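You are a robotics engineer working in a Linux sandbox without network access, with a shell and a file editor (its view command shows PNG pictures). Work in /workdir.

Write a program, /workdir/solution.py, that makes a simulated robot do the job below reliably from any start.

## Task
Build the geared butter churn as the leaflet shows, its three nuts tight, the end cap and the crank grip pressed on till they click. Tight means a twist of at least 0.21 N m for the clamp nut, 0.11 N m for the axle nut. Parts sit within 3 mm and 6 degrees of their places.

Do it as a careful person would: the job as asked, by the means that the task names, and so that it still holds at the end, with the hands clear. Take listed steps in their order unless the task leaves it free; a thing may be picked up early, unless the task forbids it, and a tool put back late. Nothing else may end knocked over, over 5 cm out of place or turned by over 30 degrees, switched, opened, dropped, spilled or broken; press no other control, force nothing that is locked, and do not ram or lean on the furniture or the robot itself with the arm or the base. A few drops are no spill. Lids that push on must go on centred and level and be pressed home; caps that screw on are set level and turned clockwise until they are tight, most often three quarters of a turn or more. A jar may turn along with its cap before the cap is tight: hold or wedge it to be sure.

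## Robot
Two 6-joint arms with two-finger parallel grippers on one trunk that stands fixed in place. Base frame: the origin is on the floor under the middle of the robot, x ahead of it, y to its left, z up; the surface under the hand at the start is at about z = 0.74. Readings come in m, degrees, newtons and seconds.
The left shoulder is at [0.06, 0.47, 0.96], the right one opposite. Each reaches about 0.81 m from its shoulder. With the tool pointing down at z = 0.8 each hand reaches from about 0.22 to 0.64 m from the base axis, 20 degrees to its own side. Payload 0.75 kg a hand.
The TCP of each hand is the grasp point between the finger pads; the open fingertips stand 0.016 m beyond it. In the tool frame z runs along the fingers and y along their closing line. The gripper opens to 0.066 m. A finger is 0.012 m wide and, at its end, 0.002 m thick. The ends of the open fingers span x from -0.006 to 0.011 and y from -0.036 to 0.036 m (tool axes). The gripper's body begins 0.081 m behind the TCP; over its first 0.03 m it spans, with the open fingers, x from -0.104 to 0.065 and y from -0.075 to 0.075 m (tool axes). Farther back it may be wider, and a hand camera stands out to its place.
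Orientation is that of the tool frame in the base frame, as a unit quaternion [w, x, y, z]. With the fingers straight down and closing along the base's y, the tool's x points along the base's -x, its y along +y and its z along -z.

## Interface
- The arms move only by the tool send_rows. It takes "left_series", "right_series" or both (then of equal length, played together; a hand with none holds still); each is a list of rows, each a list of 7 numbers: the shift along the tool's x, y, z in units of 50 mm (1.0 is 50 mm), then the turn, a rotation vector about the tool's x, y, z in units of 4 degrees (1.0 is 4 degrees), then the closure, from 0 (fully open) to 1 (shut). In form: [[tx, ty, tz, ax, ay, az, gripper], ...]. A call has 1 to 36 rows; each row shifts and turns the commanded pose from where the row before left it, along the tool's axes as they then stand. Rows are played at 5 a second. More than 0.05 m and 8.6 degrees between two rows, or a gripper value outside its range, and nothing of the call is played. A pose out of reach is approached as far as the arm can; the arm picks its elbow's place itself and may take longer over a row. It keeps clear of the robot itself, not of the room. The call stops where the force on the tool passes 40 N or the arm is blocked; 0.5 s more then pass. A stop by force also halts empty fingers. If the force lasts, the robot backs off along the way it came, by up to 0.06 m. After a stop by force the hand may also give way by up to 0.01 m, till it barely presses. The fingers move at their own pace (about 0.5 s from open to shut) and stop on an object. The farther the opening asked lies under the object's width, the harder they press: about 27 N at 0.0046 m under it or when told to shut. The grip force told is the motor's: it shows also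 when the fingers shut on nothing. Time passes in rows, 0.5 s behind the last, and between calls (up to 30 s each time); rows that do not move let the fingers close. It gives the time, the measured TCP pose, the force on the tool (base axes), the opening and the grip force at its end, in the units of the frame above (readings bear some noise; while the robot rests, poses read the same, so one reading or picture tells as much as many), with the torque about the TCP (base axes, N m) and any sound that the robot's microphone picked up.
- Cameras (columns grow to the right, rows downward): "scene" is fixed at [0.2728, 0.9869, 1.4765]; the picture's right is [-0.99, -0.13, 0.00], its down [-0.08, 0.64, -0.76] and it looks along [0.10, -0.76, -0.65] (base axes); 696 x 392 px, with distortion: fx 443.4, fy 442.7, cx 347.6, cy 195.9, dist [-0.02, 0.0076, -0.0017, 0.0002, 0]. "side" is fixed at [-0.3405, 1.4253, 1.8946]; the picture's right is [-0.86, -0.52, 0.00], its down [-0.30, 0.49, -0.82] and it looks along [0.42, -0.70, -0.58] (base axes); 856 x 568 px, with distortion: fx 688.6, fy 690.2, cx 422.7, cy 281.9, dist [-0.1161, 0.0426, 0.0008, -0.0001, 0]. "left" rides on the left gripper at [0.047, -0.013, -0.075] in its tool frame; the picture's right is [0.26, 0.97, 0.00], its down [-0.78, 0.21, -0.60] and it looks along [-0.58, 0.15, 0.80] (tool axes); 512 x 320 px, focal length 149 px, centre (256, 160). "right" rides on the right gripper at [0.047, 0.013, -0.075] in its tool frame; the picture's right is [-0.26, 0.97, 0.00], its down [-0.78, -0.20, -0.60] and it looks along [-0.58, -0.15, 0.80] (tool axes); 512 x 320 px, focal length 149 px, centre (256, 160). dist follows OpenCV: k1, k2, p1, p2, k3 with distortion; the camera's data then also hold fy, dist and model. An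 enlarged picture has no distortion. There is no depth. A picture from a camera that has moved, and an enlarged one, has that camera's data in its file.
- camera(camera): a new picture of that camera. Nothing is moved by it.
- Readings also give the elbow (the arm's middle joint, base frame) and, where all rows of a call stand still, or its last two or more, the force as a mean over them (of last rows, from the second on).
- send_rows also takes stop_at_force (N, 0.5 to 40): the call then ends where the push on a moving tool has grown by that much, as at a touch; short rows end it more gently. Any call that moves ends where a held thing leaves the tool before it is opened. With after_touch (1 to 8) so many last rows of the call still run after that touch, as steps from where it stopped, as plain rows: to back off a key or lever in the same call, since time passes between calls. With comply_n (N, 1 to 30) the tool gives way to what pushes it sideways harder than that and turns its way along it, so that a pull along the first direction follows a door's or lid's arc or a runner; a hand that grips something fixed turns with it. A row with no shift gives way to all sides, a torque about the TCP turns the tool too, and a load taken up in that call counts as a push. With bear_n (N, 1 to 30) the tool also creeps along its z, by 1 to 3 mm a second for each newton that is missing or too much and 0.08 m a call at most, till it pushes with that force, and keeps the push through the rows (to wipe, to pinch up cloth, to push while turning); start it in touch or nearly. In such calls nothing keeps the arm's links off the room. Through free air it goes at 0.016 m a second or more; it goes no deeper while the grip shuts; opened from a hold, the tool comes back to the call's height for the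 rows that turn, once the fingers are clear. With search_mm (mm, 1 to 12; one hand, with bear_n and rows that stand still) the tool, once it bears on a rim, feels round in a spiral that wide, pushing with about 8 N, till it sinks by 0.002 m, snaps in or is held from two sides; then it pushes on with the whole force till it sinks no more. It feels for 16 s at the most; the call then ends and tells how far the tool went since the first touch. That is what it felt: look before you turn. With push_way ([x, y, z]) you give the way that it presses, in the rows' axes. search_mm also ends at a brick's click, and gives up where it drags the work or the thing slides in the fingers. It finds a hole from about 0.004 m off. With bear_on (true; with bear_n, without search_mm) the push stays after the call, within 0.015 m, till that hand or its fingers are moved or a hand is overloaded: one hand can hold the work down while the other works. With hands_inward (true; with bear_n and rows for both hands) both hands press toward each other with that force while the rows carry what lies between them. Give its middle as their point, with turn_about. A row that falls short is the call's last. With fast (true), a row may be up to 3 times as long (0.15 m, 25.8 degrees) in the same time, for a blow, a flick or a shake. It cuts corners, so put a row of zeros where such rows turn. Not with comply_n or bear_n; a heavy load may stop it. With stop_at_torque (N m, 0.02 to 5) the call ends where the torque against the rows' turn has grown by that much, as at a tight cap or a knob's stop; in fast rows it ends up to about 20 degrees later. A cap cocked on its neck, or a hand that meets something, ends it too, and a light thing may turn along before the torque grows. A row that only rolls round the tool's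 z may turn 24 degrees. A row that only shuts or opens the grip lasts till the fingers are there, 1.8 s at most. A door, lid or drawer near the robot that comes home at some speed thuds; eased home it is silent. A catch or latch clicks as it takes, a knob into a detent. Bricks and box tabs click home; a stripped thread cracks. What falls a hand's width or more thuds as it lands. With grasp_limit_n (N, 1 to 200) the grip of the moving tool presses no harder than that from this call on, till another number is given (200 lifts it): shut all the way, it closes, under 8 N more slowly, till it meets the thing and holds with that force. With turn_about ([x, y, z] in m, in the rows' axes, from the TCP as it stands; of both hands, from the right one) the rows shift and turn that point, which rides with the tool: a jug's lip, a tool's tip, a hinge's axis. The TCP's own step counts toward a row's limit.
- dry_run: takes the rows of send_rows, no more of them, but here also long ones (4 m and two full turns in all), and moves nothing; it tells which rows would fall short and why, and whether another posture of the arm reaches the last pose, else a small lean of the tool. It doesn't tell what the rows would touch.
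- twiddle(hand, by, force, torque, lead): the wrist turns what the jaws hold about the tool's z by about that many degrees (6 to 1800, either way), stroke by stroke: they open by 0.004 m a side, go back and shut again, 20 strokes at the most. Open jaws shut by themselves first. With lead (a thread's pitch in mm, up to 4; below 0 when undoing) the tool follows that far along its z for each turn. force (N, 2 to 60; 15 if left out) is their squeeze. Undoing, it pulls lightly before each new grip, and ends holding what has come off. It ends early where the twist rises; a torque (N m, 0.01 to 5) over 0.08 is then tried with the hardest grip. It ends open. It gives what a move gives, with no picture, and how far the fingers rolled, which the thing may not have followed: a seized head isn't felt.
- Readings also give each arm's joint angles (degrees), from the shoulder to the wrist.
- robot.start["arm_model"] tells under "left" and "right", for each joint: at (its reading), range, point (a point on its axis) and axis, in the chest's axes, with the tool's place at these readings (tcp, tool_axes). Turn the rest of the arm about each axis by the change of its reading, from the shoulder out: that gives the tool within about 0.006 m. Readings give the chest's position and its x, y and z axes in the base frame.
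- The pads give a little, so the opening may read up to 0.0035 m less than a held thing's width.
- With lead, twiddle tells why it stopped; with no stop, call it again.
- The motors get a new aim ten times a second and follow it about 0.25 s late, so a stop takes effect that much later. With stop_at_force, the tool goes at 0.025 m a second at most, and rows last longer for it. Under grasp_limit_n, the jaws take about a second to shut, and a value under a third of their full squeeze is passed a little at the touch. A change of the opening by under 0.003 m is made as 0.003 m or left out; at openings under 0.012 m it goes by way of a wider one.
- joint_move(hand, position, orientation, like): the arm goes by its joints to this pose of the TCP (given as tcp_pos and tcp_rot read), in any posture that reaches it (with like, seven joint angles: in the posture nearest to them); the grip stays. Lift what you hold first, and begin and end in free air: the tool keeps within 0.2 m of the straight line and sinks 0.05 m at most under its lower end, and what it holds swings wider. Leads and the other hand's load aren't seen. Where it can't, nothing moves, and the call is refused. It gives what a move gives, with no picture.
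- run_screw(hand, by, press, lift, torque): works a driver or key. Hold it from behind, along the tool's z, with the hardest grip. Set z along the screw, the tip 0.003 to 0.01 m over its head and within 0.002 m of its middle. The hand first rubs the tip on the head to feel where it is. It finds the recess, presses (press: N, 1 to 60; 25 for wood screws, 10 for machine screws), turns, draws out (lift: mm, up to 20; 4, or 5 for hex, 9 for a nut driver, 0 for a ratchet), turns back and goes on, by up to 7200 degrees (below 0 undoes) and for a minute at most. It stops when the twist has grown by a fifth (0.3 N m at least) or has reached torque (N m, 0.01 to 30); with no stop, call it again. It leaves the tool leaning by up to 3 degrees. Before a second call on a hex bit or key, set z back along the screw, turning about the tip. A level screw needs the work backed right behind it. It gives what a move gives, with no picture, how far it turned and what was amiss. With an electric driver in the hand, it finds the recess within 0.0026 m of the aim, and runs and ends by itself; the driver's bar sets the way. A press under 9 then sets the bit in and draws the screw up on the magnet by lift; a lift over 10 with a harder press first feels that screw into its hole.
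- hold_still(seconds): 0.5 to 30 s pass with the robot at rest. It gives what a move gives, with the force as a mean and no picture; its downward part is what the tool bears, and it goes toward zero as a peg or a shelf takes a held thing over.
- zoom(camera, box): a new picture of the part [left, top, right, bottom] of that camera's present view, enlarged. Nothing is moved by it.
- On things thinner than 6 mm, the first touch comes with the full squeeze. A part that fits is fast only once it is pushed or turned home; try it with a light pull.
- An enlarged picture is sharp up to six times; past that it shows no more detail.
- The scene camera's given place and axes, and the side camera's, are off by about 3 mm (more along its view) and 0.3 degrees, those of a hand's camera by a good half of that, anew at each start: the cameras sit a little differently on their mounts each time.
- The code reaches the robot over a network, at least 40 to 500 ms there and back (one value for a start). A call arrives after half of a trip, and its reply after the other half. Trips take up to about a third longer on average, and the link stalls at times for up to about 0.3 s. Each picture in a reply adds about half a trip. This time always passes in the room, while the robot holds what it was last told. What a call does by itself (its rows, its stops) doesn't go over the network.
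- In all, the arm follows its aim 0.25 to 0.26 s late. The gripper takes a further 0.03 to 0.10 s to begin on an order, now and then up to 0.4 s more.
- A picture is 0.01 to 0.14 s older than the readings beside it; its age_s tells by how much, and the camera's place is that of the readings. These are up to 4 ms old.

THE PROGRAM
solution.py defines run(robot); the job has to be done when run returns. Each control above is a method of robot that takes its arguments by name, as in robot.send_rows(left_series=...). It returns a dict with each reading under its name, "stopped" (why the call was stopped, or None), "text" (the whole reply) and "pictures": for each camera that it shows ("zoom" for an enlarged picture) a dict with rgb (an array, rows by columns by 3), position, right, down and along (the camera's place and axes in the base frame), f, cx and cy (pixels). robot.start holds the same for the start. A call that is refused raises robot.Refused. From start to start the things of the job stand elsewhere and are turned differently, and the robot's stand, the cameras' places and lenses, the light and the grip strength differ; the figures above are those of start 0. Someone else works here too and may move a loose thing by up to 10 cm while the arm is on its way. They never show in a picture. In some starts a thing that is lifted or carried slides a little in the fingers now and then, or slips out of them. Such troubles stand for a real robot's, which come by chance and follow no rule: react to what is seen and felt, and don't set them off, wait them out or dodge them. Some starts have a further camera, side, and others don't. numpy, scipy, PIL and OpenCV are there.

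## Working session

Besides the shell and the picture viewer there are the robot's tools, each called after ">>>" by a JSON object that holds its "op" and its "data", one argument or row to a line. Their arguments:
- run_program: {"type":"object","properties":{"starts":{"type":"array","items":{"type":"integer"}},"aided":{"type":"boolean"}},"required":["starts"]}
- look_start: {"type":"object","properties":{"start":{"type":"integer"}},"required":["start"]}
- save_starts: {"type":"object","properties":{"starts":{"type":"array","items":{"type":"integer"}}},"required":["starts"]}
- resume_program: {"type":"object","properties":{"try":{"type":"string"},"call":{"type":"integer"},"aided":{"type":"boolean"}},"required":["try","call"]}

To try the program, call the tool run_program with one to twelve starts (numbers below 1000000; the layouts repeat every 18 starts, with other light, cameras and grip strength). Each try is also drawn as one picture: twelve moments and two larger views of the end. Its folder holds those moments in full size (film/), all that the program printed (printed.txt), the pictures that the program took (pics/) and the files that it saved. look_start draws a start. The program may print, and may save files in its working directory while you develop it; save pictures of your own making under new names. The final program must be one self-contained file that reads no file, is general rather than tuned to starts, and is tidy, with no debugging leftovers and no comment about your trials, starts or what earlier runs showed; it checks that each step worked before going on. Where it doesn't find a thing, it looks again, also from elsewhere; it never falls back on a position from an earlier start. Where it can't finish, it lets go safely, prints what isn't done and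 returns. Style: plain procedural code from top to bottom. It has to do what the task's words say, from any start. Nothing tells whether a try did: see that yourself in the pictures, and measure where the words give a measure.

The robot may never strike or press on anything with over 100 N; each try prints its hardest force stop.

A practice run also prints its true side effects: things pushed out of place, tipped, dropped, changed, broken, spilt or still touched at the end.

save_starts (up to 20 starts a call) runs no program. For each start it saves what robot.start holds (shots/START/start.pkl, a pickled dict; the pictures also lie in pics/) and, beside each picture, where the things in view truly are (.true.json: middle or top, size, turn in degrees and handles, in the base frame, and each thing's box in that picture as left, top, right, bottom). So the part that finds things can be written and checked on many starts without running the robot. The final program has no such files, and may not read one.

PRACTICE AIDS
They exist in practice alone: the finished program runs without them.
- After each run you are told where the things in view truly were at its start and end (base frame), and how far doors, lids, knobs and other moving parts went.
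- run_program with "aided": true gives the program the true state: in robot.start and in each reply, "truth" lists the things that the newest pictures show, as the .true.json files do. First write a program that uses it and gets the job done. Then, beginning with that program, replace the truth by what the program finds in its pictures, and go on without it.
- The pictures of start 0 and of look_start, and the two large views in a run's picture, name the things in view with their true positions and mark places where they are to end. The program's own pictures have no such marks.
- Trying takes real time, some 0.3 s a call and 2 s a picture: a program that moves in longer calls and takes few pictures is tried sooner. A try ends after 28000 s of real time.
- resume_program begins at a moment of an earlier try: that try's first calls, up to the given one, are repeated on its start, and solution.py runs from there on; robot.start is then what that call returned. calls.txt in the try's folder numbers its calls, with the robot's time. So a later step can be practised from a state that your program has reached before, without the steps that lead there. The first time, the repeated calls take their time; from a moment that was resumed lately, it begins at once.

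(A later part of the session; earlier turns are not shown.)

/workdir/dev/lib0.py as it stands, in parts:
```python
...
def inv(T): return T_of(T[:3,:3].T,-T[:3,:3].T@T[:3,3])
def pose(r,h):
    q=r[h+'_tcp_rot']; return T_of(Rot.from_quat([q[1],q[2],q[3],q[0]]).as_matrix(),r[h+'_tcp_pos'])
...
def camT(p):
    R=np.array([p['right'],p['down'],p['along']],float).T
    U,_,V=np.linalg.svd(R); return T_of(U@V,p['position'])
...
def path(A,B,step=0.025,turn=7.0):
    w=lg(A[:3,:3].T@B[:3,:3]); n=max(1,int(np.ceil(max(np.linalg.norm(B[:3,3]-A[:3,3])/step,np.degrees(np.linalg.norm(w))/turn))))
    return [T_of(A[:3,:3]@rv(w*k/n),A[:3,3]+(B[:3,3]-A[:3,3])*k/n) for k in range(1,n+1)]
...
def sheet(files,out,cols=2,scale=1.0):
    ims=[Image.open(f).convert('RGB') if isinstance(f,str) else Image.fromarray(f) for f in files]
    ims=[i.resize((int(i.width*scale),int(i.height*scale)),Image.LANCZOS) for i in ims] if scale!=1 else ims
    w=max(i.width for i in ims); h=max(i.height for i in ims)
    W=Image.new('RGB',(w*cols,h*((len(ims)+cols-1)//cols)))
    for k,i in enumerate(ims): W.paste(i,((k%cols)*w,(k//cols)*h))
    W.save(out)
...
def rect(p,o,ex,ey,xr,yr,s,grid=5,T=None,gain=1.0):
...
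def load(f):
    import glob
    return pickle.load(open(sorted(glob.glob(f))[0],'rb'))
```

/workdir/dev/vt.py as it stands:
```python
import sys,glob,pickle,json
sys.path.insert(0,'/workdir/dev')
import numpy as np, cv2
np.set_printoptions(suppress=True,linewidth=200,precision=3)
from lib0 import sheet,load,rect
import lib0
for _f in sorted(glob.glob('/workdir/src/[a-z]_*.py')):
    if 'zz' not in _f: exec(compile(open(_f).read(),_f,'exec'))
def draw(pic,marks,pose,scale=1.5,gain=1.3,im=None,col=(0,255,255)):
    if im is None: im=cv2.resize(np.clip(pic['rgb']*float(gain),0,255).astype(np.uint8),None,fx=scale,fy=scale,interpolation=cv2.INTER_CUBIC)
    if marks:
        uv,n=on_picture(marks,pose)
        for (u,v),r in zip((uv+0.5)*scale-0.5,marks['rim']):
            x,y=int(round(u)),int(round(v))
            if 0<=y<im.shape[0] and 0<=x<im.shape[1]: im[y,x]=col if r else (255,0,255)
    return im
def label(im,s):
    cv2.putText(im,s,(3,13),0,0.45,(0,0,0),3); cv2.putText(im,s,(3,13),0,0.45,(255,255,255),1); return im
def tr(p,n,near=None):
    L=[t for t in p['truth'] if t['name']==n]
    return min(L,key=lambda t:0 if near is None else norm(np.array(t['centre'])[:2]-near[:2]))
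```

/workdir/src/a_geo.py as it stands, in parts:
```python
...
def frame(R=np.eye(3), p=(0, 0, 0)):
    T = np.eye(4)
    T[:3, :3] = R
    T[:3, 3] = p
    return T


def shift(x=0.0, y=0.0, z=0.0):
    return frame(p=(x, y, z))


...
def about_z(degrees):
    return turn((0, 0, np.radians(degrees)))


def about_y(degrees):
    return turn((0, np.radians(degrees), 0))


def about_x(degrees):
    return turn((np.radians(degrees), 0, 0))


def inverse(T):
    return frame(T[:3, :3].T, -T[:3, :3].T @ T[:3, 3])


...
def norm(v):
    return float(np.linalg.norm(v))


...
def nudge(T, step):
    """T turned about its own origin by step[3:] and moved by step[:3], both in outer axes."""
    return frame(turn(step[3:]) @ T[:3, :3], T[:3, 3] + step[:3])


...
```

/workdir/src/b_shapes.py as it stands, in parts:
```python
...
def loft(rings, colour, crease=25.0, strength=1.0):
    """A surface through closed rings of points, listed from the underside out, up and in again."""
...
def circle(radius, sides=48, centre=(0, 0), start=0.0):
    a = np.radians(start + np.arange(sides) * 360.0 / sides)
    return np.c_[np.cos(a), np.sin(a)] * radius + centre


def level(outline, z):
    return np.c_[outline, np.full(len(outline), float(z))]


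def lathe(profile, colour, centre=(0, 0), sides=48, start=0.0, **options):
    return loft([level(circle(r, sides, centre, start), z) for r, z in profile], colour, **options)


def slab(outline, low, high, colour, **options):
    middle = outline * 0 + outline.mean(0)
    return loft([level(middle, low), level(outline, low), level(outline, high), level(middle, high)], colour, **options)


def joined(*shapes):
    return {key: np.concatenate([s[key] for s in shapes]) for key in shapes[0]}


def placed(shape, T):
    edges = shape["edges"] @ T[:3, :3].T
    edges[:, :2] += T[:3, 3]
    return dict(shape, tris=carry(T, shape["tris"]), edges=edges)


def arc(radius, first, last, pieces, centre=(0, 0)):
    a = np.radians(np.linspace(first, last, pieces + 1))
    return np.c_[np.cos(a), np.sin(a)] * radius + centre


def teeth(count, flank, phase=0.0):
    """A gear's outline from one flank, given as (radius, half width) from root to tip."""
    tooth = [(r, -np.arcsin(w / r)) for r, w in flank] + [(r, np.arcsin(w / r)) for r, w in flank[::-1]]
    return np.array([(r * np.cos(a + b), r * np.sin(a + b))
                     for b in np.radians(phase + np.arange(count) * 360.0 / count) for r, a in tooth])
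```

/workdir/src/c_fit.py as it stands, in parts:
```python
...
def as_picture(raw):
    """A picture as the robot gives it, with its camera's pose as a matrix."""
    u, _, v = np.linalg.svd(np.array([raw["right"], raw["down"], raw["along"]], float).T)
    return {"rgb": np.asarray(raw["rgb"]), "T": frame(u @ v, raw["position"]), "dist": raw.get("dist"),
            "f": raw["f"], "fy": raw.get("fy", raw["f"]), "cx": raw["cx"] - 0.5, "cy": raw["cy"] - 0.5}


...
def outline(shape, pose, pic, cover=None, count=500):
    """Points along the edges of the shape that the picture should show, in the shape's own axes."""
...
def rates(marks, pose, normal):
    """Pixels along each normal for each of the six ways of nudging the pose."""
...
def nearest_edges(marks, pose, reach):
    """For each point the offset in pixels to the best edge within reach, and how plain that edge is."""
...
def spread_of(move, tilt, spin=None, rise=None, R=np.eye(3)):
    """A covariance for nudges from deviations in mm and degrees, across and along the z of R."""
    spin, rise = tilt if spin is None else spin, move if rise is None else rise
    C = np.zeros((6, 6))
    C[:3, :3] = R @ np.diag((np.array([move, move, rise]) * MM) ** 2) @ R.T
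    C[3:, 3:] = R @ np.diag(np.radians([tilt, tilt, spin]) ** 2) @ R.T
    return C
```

```bash
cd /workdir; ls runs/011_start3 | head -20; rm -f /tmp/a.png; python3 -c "
import sys; sys.path.insert(0,'dev')
from lib0 import *
sheet(['runs/011_start3/k_left_00_0.png','runs/011_start3/k_left_01_0.png','runs/011_start3/fing_left_0_0.png','runs/011_start3/fing_left_0.6_0.png','runs/011_start3/fing_left_0.6_1.png','runs/011_start3/fing_right_0.6_1.png'],'/tmp/a.png',2)
p=load('runs/011_start3/k_left_00_0.pkl')
for t in p['truth']: print(t)
print(p['read'].keys())
"
```

```text
calls.txt
film
film.png
fing_left_0.3_0.pkl
fing_left_0.3_0.png
fing_left_0.3_1.pkl
fing_left_0.3_1.png
fing_left_0.6_0.pkl
fing_left_0.6_0.png
fing_left_0.6_1.pkl
fing_left_0.6_1.png
fing_left_0.9_0.pkl
fing_left_0.9_0.png
fing_left_0.9_1.pkl
fing_left_0.9_1.png
fing_left_0_0.pkl
fing_left_0_0.png
fing_left_0_1.pkl
fing_left_0_1.png
fing_right_0.3_0.pkl
{'name': 'churn stand', 'centre': [0.426, 0.159, 0.814], 'size': [0.18, 0.124, 0.147], 'yaw': -91.0, 'tilt': 0, 'foot_top_z': [0.74, 0.887]}
{'name': 'churn jar', 'centre': [0.514, 0.381, 0.795], 'size': [0.1, 0.1, 0.11], 'yaw': -151.0, 'tilt': 0, 'foot_top_z': [0.74, 0.85]}
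{'name': 'churn paddle', 'centre': [0.551, 0.596, 0.816], 'size': [0.08, 0.08, 0.151], 'yaw': 15.0, 'tilt': 0, 'foot_top_z': [0.74, 0.891]}
{'name': 'seal ring', 'centre': [0.328, 0.398, 0.746], 'size': [0.104, 0.104, 0.012], 'yaw': 24.0, 'tilt': 0, 'foot_top_z': [0.74, 0.752]}
{'name': 'gear plate', 'centre': [0.505, -0.041, 0.771], 'size': [0.172, 0.12, 0.063], 'yaw': -2.0, 'tilt': 0, 'foot_top_z': [0.74, 0.803]}
{'name': 'shaft bush', 'centre': [0.235, 0.243, 0.748], 'size': [0.024, 0.023, 0.016], 'yaw': -166.0, 'tilt': 0, 'foot_top_z': [0.74, 0.756]}
{'name': 'small gear', 'centre': [0.302, -0.048, 0.749], 'size': [0.035, 0.035, 0.018], 'yaw': 124.0, 'tilt': 0, 'foot_top_z': [0.74, 0.758]}
{'name': 'large gear', 'centre': [0.53, -0.249, 0.754], 'size': [0.075, 0.075, 0.028], 'yaw': -78.0, 'tilt': 0, 'foot_top_z': [0.74, 0.768]}
{'name': 'clamp nut', 'centre': [0.324, 0.196, 0.748], 'size': [0.028, 0.027, 0.016], 'yaw': -59.0, 'tilt': 0, 'foot_top_z': [0.74, 0.756]}
{'name': 'clamp nut', 'centre': [0.544, 0.157, 0.748], 'size': [0.028, 0.027, 0.016], 'yaw': -35.0, 'tilt': 0, 'foot_top_z': [0.74, 0.756]}
{'name': 'axle nut', 'centre': [0.304, 0.141, 0.748], 'size': [0.025, 0.024, 0.016], 'yaw': 174.0, 'tilt': 0, 'foot_top_z': [0.74, 0.756]}
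{'name': 'end cap', 'centre': [0.352, 0.569, 0.747], 'size': [0.016, 0.016, 0.015], 'yaw': -57.0, 'tilt': 0, 'foot_top_z': [0.74, 0.755]}
{'name': 'crank grip', 'centre': [0.286, -0.146, 0.751], 'size': [0.023, 0.023, 0.048], 'yaw': 11.0, 'tilt': 87, 'foot_top_z': [0.738, 0.764]}
dict_keys(['stopped', 'clock', 'left_tcp_pos', 'left_tcp_rot', 'left_ft_force', 'left_mean force', 'left_torque', 'left_gripper_width', 'left_gripper_force', 'left_joint angles', 'left_elbow', 'right_tcp_pos', 'right_tcp_rot', 'right_ft_force', 'right_mean force', 'right_torque', 'right_gripper_width', 'right_gripper_force', 'right_joint angles', 'right_elbow', "left joints allow a turn about the tool's z of", 'chest position', 'chest axes', 'truth'])
```

View /tmp/a.png

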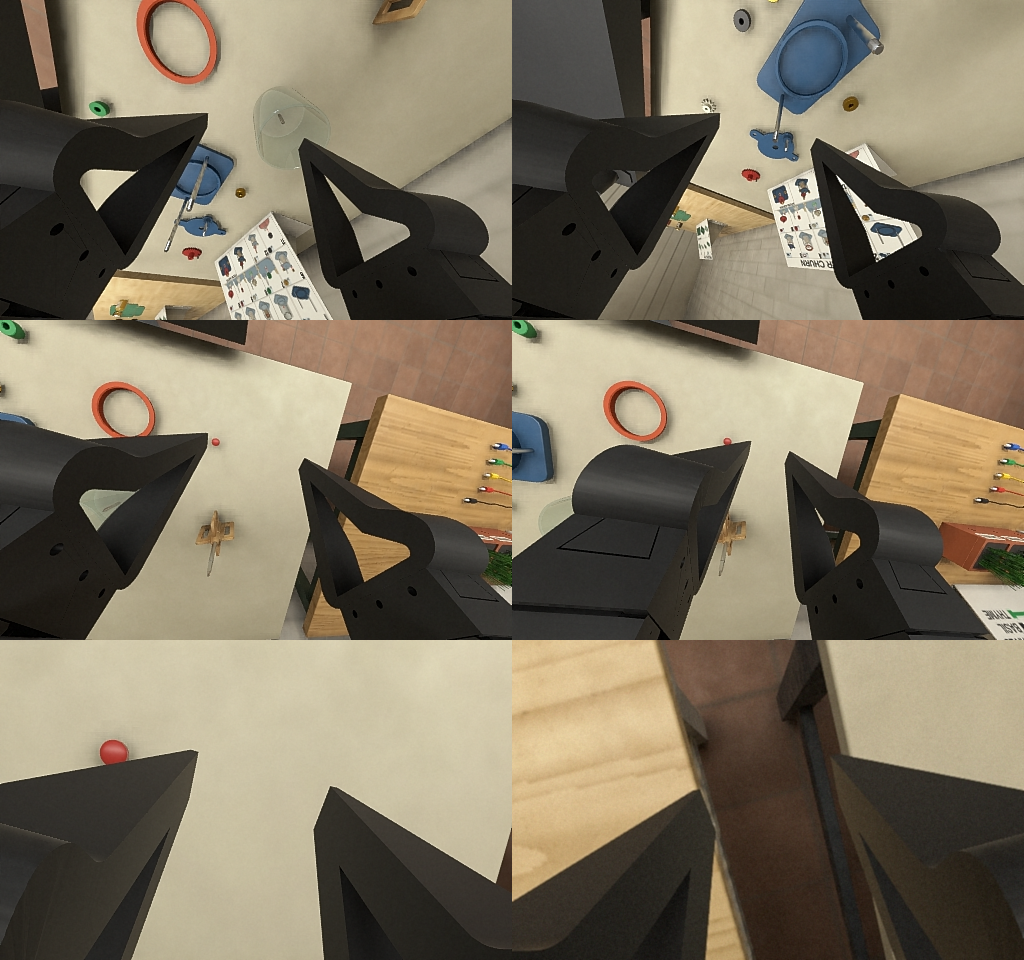

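```bash
cd /workdir; cat >> src/b_shapes.py <<'EOF'


def hole(radius, low, high, colour, centre=(0, 0), sides=20):
    return lathe([(radius + 0.1, high), (radius, high), (radius, low), (radius + 0.1, low)], colour, centre, sides, crease=45)


def knob(radius, collar, collar_top, bore, colour):
    """A nut or bush: a round body on a narrower collar, bored through."""
    return lathe([(bore, 0), (collar, 0), (collar, collar_top), (radius - 0.6, collar_top), (radius, collar_top + 0.6),
                  (radius, 15.4), (radius - 0.6, 16), (bore + 0.9, 16), (bore, 15.1), (bore, 0), (collar, 0)], colour, crease=40)


def stand_shape():
    corners = ((70, 42), (-70, 42), (-70, -42), (70, -42))
    base = np.concatenate([arc(20, 90 * k, 90 * k + 90, 3, c) for k, c in enumerate(corners)])
    ring = lathe([(58, 10), (58, 22), (53.5, 22), (51.7, 18.3), (51.7, 10), (58, 10)], BLUE)
    rods = [lathe([(4, 10), (4, 146), (3, 147), (0, 147)], STEEL, (x, 0), 16, crease=50) for x in (-ROD, ROD)]
    return joined(slab(base, 0, 10, BLUE), ring, *rods)


def jar_shape():
    wall = lathe([(0, 0), (49, 0), (50, 1), (50, 110), (46.7, 110), (46.7, 5), (0, 5)], GLASS, sides=64, crease=60)
    pin = lathe([(3, 5), (3, 41), (1, 45), (0, 45)], STEEL, sides=12, crease=70)
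    return joined(dict(wall, tris=wall["tris"][:0]), pin)


def paddle_shape():
    corners = ((36, 62), (-36, 62), (-36, 4), (36, 4))
    face = np.concatenate([arc(4, 90 * k, 90 * k + 90, 2, c) for k, c in enumerate(corners)])
    blade = placed(slab(face, -3, 3, WOOD, crease=60), frame(about_x(90)))
    square = 2.9 * np.sqrt(2)
    return joined(blade, placed(blade, frame(about_z(90))),
                  lathe([(0, 0), (9, 0), (9, 71), (6.5, 74), (0, 74)], WOOD, sides=24, crease=70),
                  lathe([(4, 74), (4, 124), (0, 124)], STEEL, sides=16),
                  lathe([(square, 124), (square, 141), (0.7 * square, 144), (0, 144)], STEEL, sides=4, start=45),
                  lathe([(2, 144), (2, 149.8), (1.1, 151), (0, 151)], STEEL, sides=12, crease=70))


def plate_shape():
    rim = np.concatenate([arc(14, -90, 90, 8, (ROD, 0)), arc(53.3, 15.2, 72.3, 8), arc(16.2, -0.7, 180.7, 10, (0, AXLE))[1:-1],
                          arc(53.3, 107.7, 164.8, 8), arc(14, 90, 270, 8, (-ROD, 0)), arc(53.3, 195.2, 344.8, 20)])
    return joined(slab(rim, 0, 6, BLUE, crease=40), hole(8.7, 0, 6, BLUE, sides=24),
                  hole(4.8, 0, 6, BLUE, (ROD, 0)), hole(4.8, 0, 6, BLUE, (-ROD, 0)),
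                  lathe([(11, 6), (11, 16), (0, 16)], BLUE, (0, AXLE), 24),
                  lathe([(4, 16), (4, 45.5), (3, 45.6), (3, 62), (2, 63), (0, 63)], STEEL, (0, AXLE), 16))


def small_gear_shape():
    bore = circle(3.3 * np.sqrt(2), 4, start=45)
    return joined(slab(teeth(12, [(12, 1.83), (15.24, 1.57), (17.46, 0.55)]), 0, 8, WHITE, crease=40),
                  lathe([(9, 8), (9, 18), (0, 18)], WHITE), loft([level(bore * 1.02, 18), level(bore, 18), level(bore, 0)], WHITE))


def large_gear_shape():
    return joined(slab(teeth(28, [(32.08, 1.95), (35.29, 1.57), (37.42, 0.58)]), 0, 8, RED, crease=40),
                  lathe([(11, 8), (11, 28), (4.3, 28), (4.3, 0)], RED),
                  lathe([(2.9, 8), (2.9, 24.5), (1.7, 26), (0, 26)], STEEL, (0, CRANK), 16))


ROD, AXLE, CRANK = 72.2, 51.0, 26.0
BLUE, STEEL, GLASS, WOOD, ORANGE, BRASS, GREEN, WHITE, RED, BLACK = range(10)
SHAPES = {
    "stand": stand_shape(),
    "jar": jar_shape(),
    "paddle": paddle_shape(),
    "seal ring": lathe([(42.4, 0), (44.7, 0), (46.2, 2), (46.2, 8), (52, 8), (52, 12), (42.4, 12), (42.4, 0), (44.7, 0)],
                       ORANGE, sides=64, crease=60),
    "gear plate": plate_shape(),
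    "clamp nut": knob(13.7, 8, 4, 4.2, BRASS),
    "bush": knob(11.9, 8, 6, 4.3, GREEN),
    "small gear": small_gear_shape(),
    "end cap": lathe([(0, 0), (7.45, 0), (7.85, 0.4), (7.85, 13), (4.9, 15), (0, 15)], RED, crease=60),
    "large gear": large_gear_shape(),
    "axle nut": knob(12.3, 7.5, 4, 3.3, BLACK),
    "crank grip": lathe([(0, 0), (8.7, 0), (9.5, 0.8), (9.5, 20), (11.5, 36), (10.4, 44.3), (5.2, 48), (0, 48)],
                        WOOD, sides=32, crease=70),
}
EOF
cat >> dev/vt.py <<'EOF'
NAME={'churn stand':'stand','churn jar':'jar','churn paddle':'paddle','shaft bush':'bush'}
def nm(t): return NAME.get(t['name'],t['name'])
def truth_pose(t):
    c=np.array(t['centre']); R=about_z(t['yaw'])
    if t['name']=='crank grip' and t['tilt']>45:
        R=R@about_y(-87); return frame(R,c-R[:,2]*0.024)
    c[2]=t['foot_top_z'][0]
    if t['name']=='gear plate': c-=R[:,1]*0.007
    return frame(R,c)
def pk(f): return pickle.load(open(f,'rb'))
EOF
rm -f /tmp/a.png; cat > /tmp/t.py <<'EOF'
import sys; sys.path.insert(0,'/workdir/dev')
from vt import *
ims=[]
for g in (0,0.3,0.6,0.9):
    p=pk(f'runs/011_start4/fing_left_{g}_0.pkl'); print(g,p['read']['left_gripper_width'])
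    if g in (0,0.9): ims.append(cv2.resize(np.clip(p['rgb']*2.2,0,255).astype(np.uint8),None,fx=2,fy=2,interpolation=cv2.INTER_CUBIC))
sheet(ims,'/tmp/a.png',1)
EOF
python3 /tmp/t.py
```

```text
0 0.0659
0.3 0.0461
0.6 0.0259
0.9 0.0061
```

View /tmp/a.png

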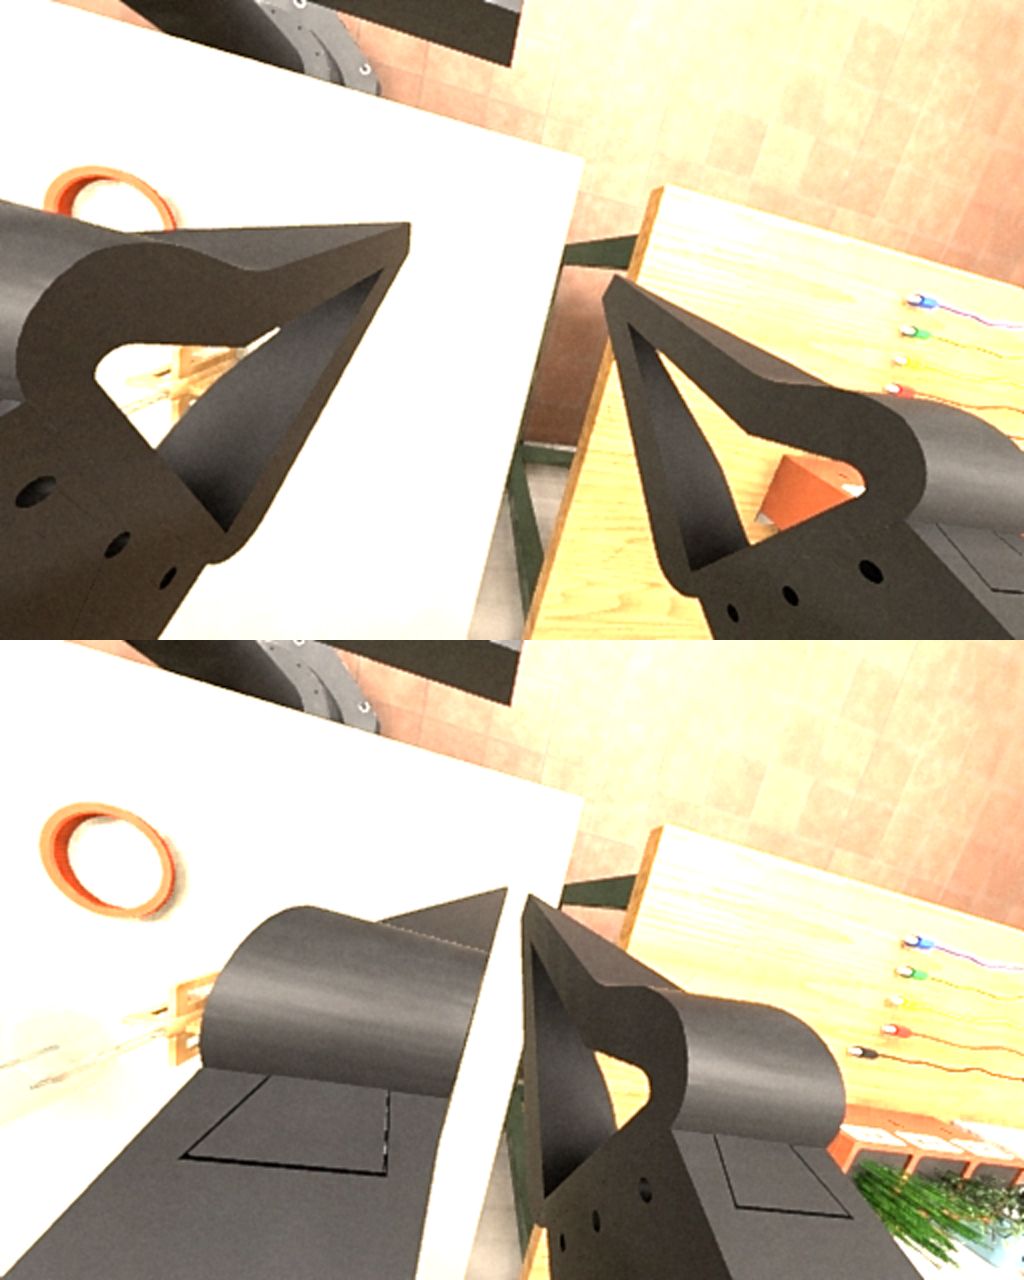

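```bash
cd /workdir; rm -f /tmp/a.png; cat > /tmp/t.py <<'EOF'
import sys; sys.path.insert(0,'/workdir/dev')
from vt import *
ims=[]
for s in (3,4,6):
  for h in ('left','right'):
    p=pk(f'runs/011_start{s}/fing_{h}_0_0.pkl'); 
    Tt=lib0.pose(p['read'],h); C=inverse(Tt)@lib0.camT(p); print(s,h,C[:3,3]*1000,C[:3,:3].T.ravel().round(4),p['f'],p['cx'],p['cy'])
p=pk('runs/011_start4/fing_left_0_0.pkl'); Tt=lib0.pose(p['read'],'left'); C=inverse(Tt)@lib0.camT(p)
for y in (-0.033,0.033):
    ims.append(rect(p,(0,y,0),(1,0,0),(0,0,1),(-30,50),(-90,25),6.5,5,C,2.2))
sheet(ims,'/tmp/a.png',2)
EOF
python3 /tmp/t.py
```

```text
3 left [ 46.924 -11.791 -74.884] [ 0.257  0.967 -0.002 -0.776  0.205 -0.597 -0.577  0.154  0.802] 149.0 256.0 160.0
3 right [ 47.306  12.284 -75.181] [-0.256  0.967 -0.001 -0.776 -0.206 -0.597 -0.577 -0.152  0.802] 149.0 256.0 160.0
4 left [ 46.863 -13.19  -74.822] [ 0.255  0.967 -0.003 -0.777  0.203 -0.596 -0.576  0.154  0.803] 149.0 256.0 160.0
4 right [ 46.996  12.432 -75.265] [-0.257  0.966 -0.002 -0.776 -0.208 -0.595 -0.575 -0.152  0.804] 149.0 256.0 160.0
6 left [ 46.559 -12.931 -75.017] [ 0.257  0.967  0.002 -0.775  0.207 -0.597 -0.577  0.152  0.802] 149.0 256.0 160.0
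6 right [ 46.977  12.691 -75.15 ] [-0.256  0.967  0.002 -0.776 -0.204 -0.597 -0.576 -0.154  0.803] 149.0 256.0 160.0
```

View /tmp/a.png

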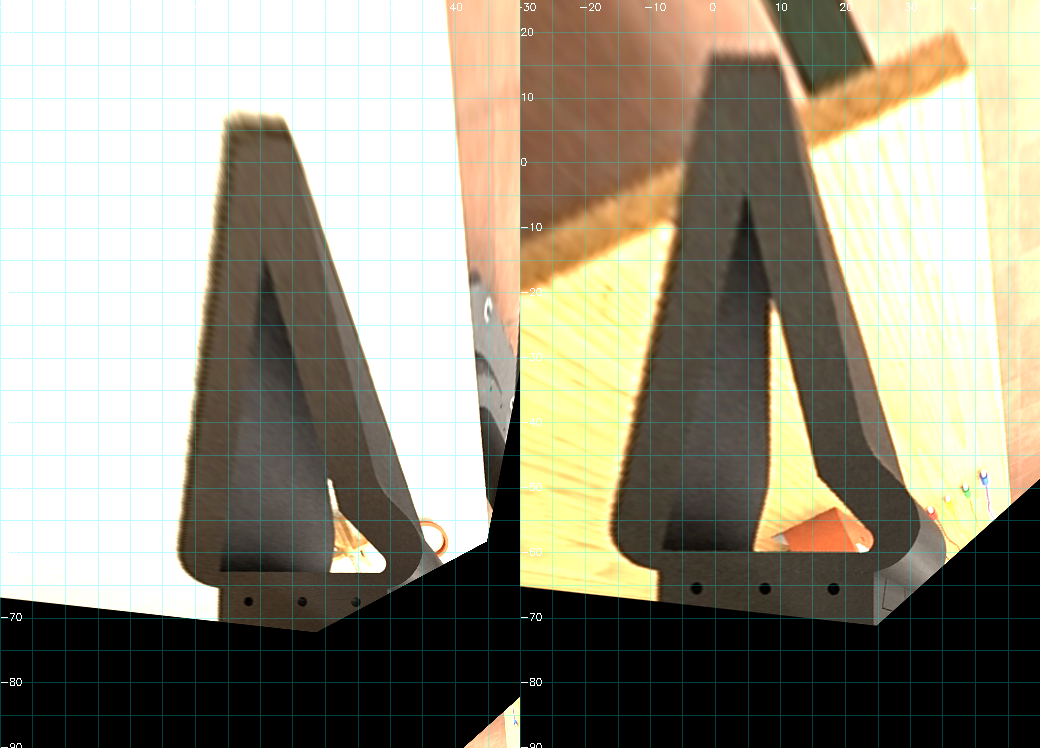

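```bash
cd /workdir; rm -f /tmp/a.png; cat > /tmp/t.py <<'EOF'
import sys; sys.path.insert(0,'/workdir/dev')
from vt import *
ims=[]
for h in ('left','right'):
  for g in (0,0.6):
    L=[]
    for s in (3,4,6):
        p=pk(f'runs/011_start{s}/fing_{h}_{g}_1.pkl'); gr=p['rgb'].astype(float).mean(2); L.append(np.clip((gr/90)**0.8*255,0,255))
        print(h,g,s,p['read'][h+'_gripper_width'],p['f'],p['cx'],p['cy'])
    ims.append(np.dstack(L).astype(np.uint8))
sheet(ims,'/tmp/a.png',2)
EOF
python3 /tmp/t.py
```

```text
left 0 3 0.066 521.7 256.0 247.5
left 0 4 0.0659 521.7 256.0 247.5
left 0 6 0.0659 521.7 256.0 247.5
left 0.6 3 0.026 521.7 256.0 247.5
left 0.6 4 0.0259 521.7 256.0 247.5
left 0.6 6 0.0259 521.7 256.0 247.5
right 0 3 0.066 521.7 256.0 247.5
right 0 4 0.0659 521.7 256.0 247.5
right 0 6 0.0659 521.7 256.0 247.5
right 0.6 3 0.026 521.7 256.0 247.5
right 0.6 4 0.0259 521.7 256.0 247.5
right 0.6 6 0.0259 521.7 256.0 247.5
```

View /tmp/a.png

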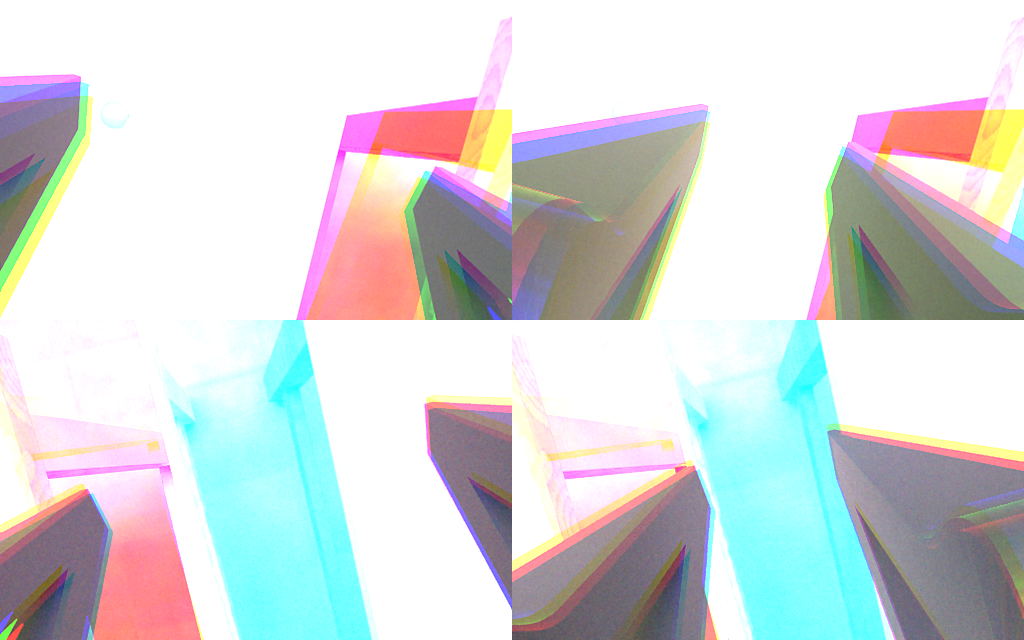

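```bash
cd /workdir; rm -f /tmp/a.png; cat > /tmp/t.py <<'EOF'
import sys; sys.path.insert(0,'/workdir/dev')
from vt import *
def finger(P):
    zt=P['zt']
    prof=np.array([(P['xa'],zt),(P['xb'],zt),(P['xc'],P['zc'])]+[tuple(p) for p in arc(P['r'],50,-80,5,(P['xd'],P['zd']))]+[(P['xf'],-95),(P['xg'],-95),(P['xg'],P['ze']-4),(P['xe'],P['ze'])])
    yi=P['y0']+P['s']*(zt-prof[:,1])/100
    yo=np.r_[P['t0'],P['t0b'],P['tc'],[P['td']]*6,P['tf'],P['tf'],P['tg'],P['tg']]
    inner=np.c_[prof[:,0],yi,prof[:,1]]; outer=np.c_[prof[:,0]+np.r_[0,P['dxb'],P['dxc'],np.zeros(10)],yo,prof[:,1]]
    return loft([inner*0+inner.mean(0),inner,outer,outer*0+outer.mean(0)],0,crease=50)
def hand(P,w):
    f=finger(P); a=placed(f,shift(y=w/2)); b=dict(a,tris=(a['tris']*(1,-1,1))[:,::-1],edges=a['edges']*(1,-1,1))
    return joined(a,b)
P0=dict(zt=15,xa=0,xb=11,xc=24,zc=-41,r=8,xd=22,zd=-53,xf=23,xg=-13,ze=-56,xe=-21,y0=0,s=8.5,t0=2,t0b=2,tc=24,td=34,tf=34,tg=20,dxb=0,dxc=0)
obs=[]
for s in (3,4,6):
  for h in ('left','right'):
    pics=[]
    for g in (0,0.3,0.6,0.9):
      for k in (0,1):
        p=pk(f'runs/011_start{s}/fing_{h}_{g}_{k}.pkl'); pic=as_picture(p); pic['T']=inverse(lib0.pose(p['read'],h))@pic['T']; pic['w']=p['read'][h+'_gripper_width']; pics.append(pic)
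    obs.append(dict(pics=pics,pose=np.eye(4),spread=spread_of(1.7,0.17)))
pickle.dump(obs,open('/tmp/fobs.pkl','wb'))
P=dict(P0); keys=list(P); n=len(keys)
sig=np.array([{'y0':0.5,'s':2,'t0':1,'t0b':1,'dxb':1}.get(k,4.0) for k in keys])
def step(reach):
    N=n+6*len(obs); H=np.zeros((N,N)); g=np.zeros(N); H[:n,:n]+=np.diag(1/sig**2); g[:n]+=np.array([P0[k]-P[k] for k in keys])/sig**2
    cache={}
    for i,o in enumerate(obs):
        sl=slice(n+6*i,n+6*i+6); pr=np.linalg.inv(o['spread']); H[sl,sl]+=pr; g[sl]+=pr@gap(o['pose'],np.eye(4)); o['marks']=[]
        for pic in o['pics']:
            w=round(pic['w'],4)
            if w not in cache:
                sh=hand(P,w); sh['colour']=np.arange(len(sh['edges'])); cache[w]=(sh,[hand({**P,k:P[k]+1e-3},w)['edges'] for k in keys])
            sh,var=cache[w]
            m=outline(sh,o['pose'],pic,None,400); o['marks'].append(m)
            if m is None: continue
            uv,nr,off,pl=nearest_edges(m,o['pose'],reach); J=rates(m,o['pose'],nr)
            e=m['colour']; E=sh['edges'][e]; s=(np.linalg.norm(m['points']-E[:,0],axis=1)/np.linalg.norm(E[:,1]-E[:,0],axis=1))[:,None]
            Js=np.array([((((v[e,0]*(1-s)+v[e,1]*s)-m['points'])@o['pose'][:3,:3].T)*J[:,:3]).sum(1)/1e-3 if len(v)==len(sh['edges']) else np.zeros(len(e)) for v in var]).T
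            w=m['weight']*pl/(1+(off/(0.5*reach))**2)**2*min(m['spacing']/12,1)/max(0.25,(0.3*reach)**2)*np.where(m['points'][:,2]<-0.045,0.05,1)
            A=np.zeros((len(e),N)); A[:,:n]=Js; A[:,sl]=J; H+=A.T@(A*w[:,None]); g+=A.T@(w*off)
    x=np.linalg.solve(H,g)
    for j,k in enumerate(keys): P[k]+=x[j]
    for i,o in enumerate(obs): o['pose']=nudge(o['pose'],x[n+6*i:n+6*i+6])
for reach in (25,20,20,15,15,10,10,8,6,4,3,3,2,2): step(reach)
print({k:round(float(v),2) for k,v in P.items()})
for o in obs: print(gap(np.eye(4),o['pose'])*[1e3,1e3,1e3,57,57,57])
o=obs[2]; sheet([draw(o['pics'][k],o['marks'][k],o['pose'],1,2) for k in (0,1,4,5,6,7)],'/tmp/a.png',2)
EOF
time python3 /tmp/t.py
```

```text
{'zt': 16.84, 'xa': -1.34, 'xb': 8.89, 'xc': 25.28, 'zc': -40.59, 'r': 9.23, 'xd': 18.38, 'zd': -49.43, 'xf': 14.75, 'xg': -18.58, 'ze': -54.15, 'xe': -26.63, 'y0': 0.01, 's': 10.15, 't0': 2.0, 't0b': 1.97, 'tc': 27.37, 'td': 39.79, 'tf': 34.6, 'tg': 20.0, 'dxb': -0.26, 'dxc': -5.17}
[-1.125  0.574  0.908 -0.204 -0.006  0.144]
[-1.699  0.605  0.14  -0.437  0.125 -0.235]
[ 1.976 -1.02  -3.127  0.118  0.081  0.232]
[-0.742  0.605  0.937  0.082 -0.188  0.097]
[-3.912 -0.366  3.194  0.041  0.004 -0.02 ]
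[ 0.935  0.636 -0.477  0.067 -0.05  -0.023]
real	0m4.972s
user	0m5.583s
sys	0m0.210s
```

View /tmp/a.png

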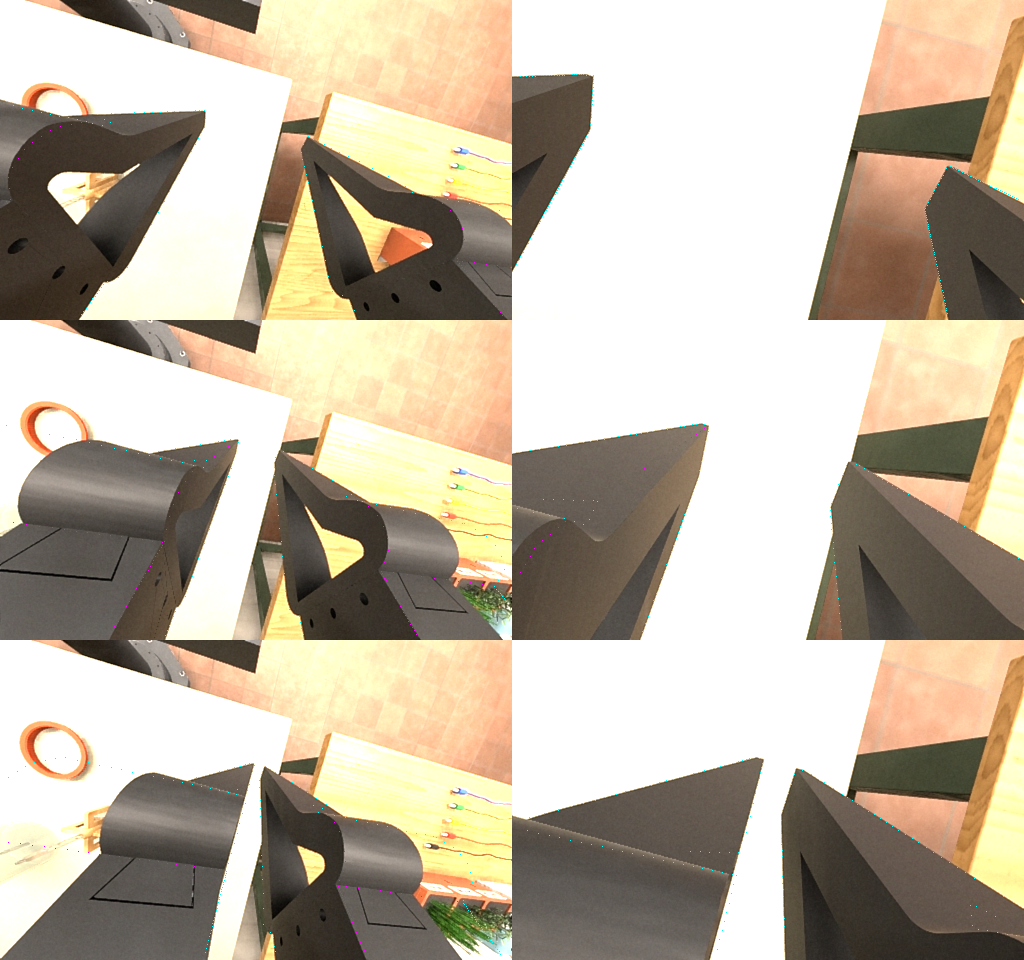

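```bash
cd /workdir; rm -f /tmp/a.png; cat > /tmp/t2.py <<'EOF'
import sys; sys.path.insert(0,'/workdir/dev')
from vt import *
ims=[]
p=pk('runs/011_start3/fing_left_0_0.pkl'); Tt=lib0.pose(p['read'],'left'); C=inverse(Tt)@lib0.camT(p)
E=nudge(np.eye(4),np.array([-1.125+0.9,0.574,0.908+0.8,-0.204,-0.006,0.144])/[1e3,1e3,1e3,57,57,57]); C=inverse(E)@C
for sg in (-1,1):
    ims.append(rect(p,(0,sg*(0.033+0.0016),0),(1,0,0),(0,-sg*0.1015,1),(-35,45),(-80,25),6.5,5,C,2.2))
sheet(ims,'/tmp/a.png',2)
EOF
python3 /tmp/t2.py
```

```text
(no output)
```

View /tmp/a.png

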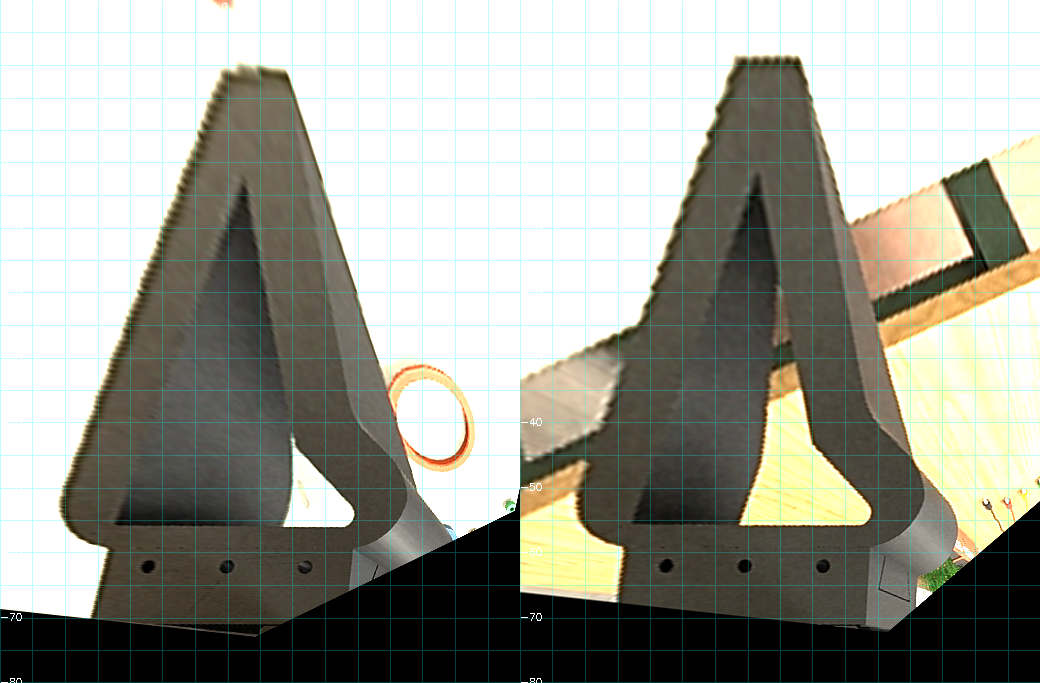

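```bash
cd /workdir; rm -f /tmp/a.png; python3 - <<'EOF'
s=open('/tmp/t.py').read()
a=s.index('def finger'); b=s.index('def hand')
s=s[:a]+'''def finger(P):
    zt=16
    prof=np.array([(P['xa'],zt),(P['xb'],zt),(P['xc'],P['zc'])]+[tuple(p) for p in arc(P['r'],45,-75,5,(P['xd'],P['zd']))]+[(19.3,-60),(19.3,-81),(-19.3,-81),(-19.3,-59),(P['xe']+1.5,-57),(P['xe'],P['ze'])])
    yi=P['y0']+P['s']*(zt-prof[:,1])/100
    yo=np.r_[P['t0'],P['t0b'],P['tc'],P['td']+P['te']*(prof[3:9,1]+51)/-10,P['tf'],P['tf2'],P['tg'],P['tg'],P['tg'],P['tg']]
    inner=np.c_[prof[:,0],yi,prof[:,1]]; outer=np.c_[prof[:,0]+np.r_[0,P['dxb'],P['dxc'],np.zeros(12)],yo,prof[:,1]]
    return loft([inner*0+inner.mean(0),inner,outer,outer*0+outer.mean(0)],0,crease=50)
'''+s[b:]
a=s.index('P0=dict'); b=s.index('obs=[]')
s=s[:a]+"P0=dict(xa=-1.8,xb=8.3,xc=19.5,zc=-39.5,r=8.7,xd=18.5,zd=-51,ze=-52,xe=-26,y0=0,s=10.15,t0=2,t0b=2,tc=24,td=28,te=3,tf=32,tf2=36,tg=24,dxb=0,dxc=0)\n"+s[b:]
s=s.replace("obs.append(dict(pics=pics,pose=np.eye(4)","obs.append(dict(pics=pics,pose=shift(*(np.array(INIT[len(obs)])+(0.7,0,0.8))*MM)").replace("obs=[]","obs=[]; INIT=[(-1.125,0.574,0.908),(-1.699,0.605,0.14),(1.976,-1.02,-3.127),(-0.742,0.605,0.937),(-3.912,-0.366,3.194),(0.935,0.636,-0.477)]")
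s=s.replace(".get(k,4.0)",".get(k,4.0 if k[0]=='t' else 1.0)").replace("<-0.045,0.05,1","<-0.045,0.3,1").replace("(25,20,20,15,15,10,10,8,6,4,3,3,2,2)","(15,15,15,15,10,10,10,8,8,6,6,4,4,3,3,2,2)")
open('/tmp/t.py','w').write(s)
EOF
time python3 /tmp/t.py
```

```text
{'xa': -1.39, 'xb': 8.66, 'xc': 19.3, 'zc': -38.91, 'r': 7.48, 'xd': 20.73, 'zd': -50.5, 'ze': -51.75, 'xe': -25.49, 'y0': 0.02, 's': 10.13, 't0': 2.0, 't0b': 1.97, 'tc': 26.18, 'td': 25.45, 'te': 1.55, 'tf': 33.49, 'tf2': 33.32, 'tg': 24.0, 'dxb': -0.12, 'dxc': 0.22}
[-1.082  0.545  1.887 -0.314 -0.016  0.075]
[-1.693  0.66   1.339 -0.273  0.042 -0.092]
[ 2.037 -1.038 -2.224 -0.013  0.101  0.218]
[-0.712  0.607  1.91   0.155 -0.196  0.091]
[-3.916 -0.37   4.307 -0.024 -0.023 -0.091]
[ 0.982  0.656  0.479  0.166 -0.045  0.032]
real	0m5.525s
user	0m9.991s
sys	0m0.203s
```

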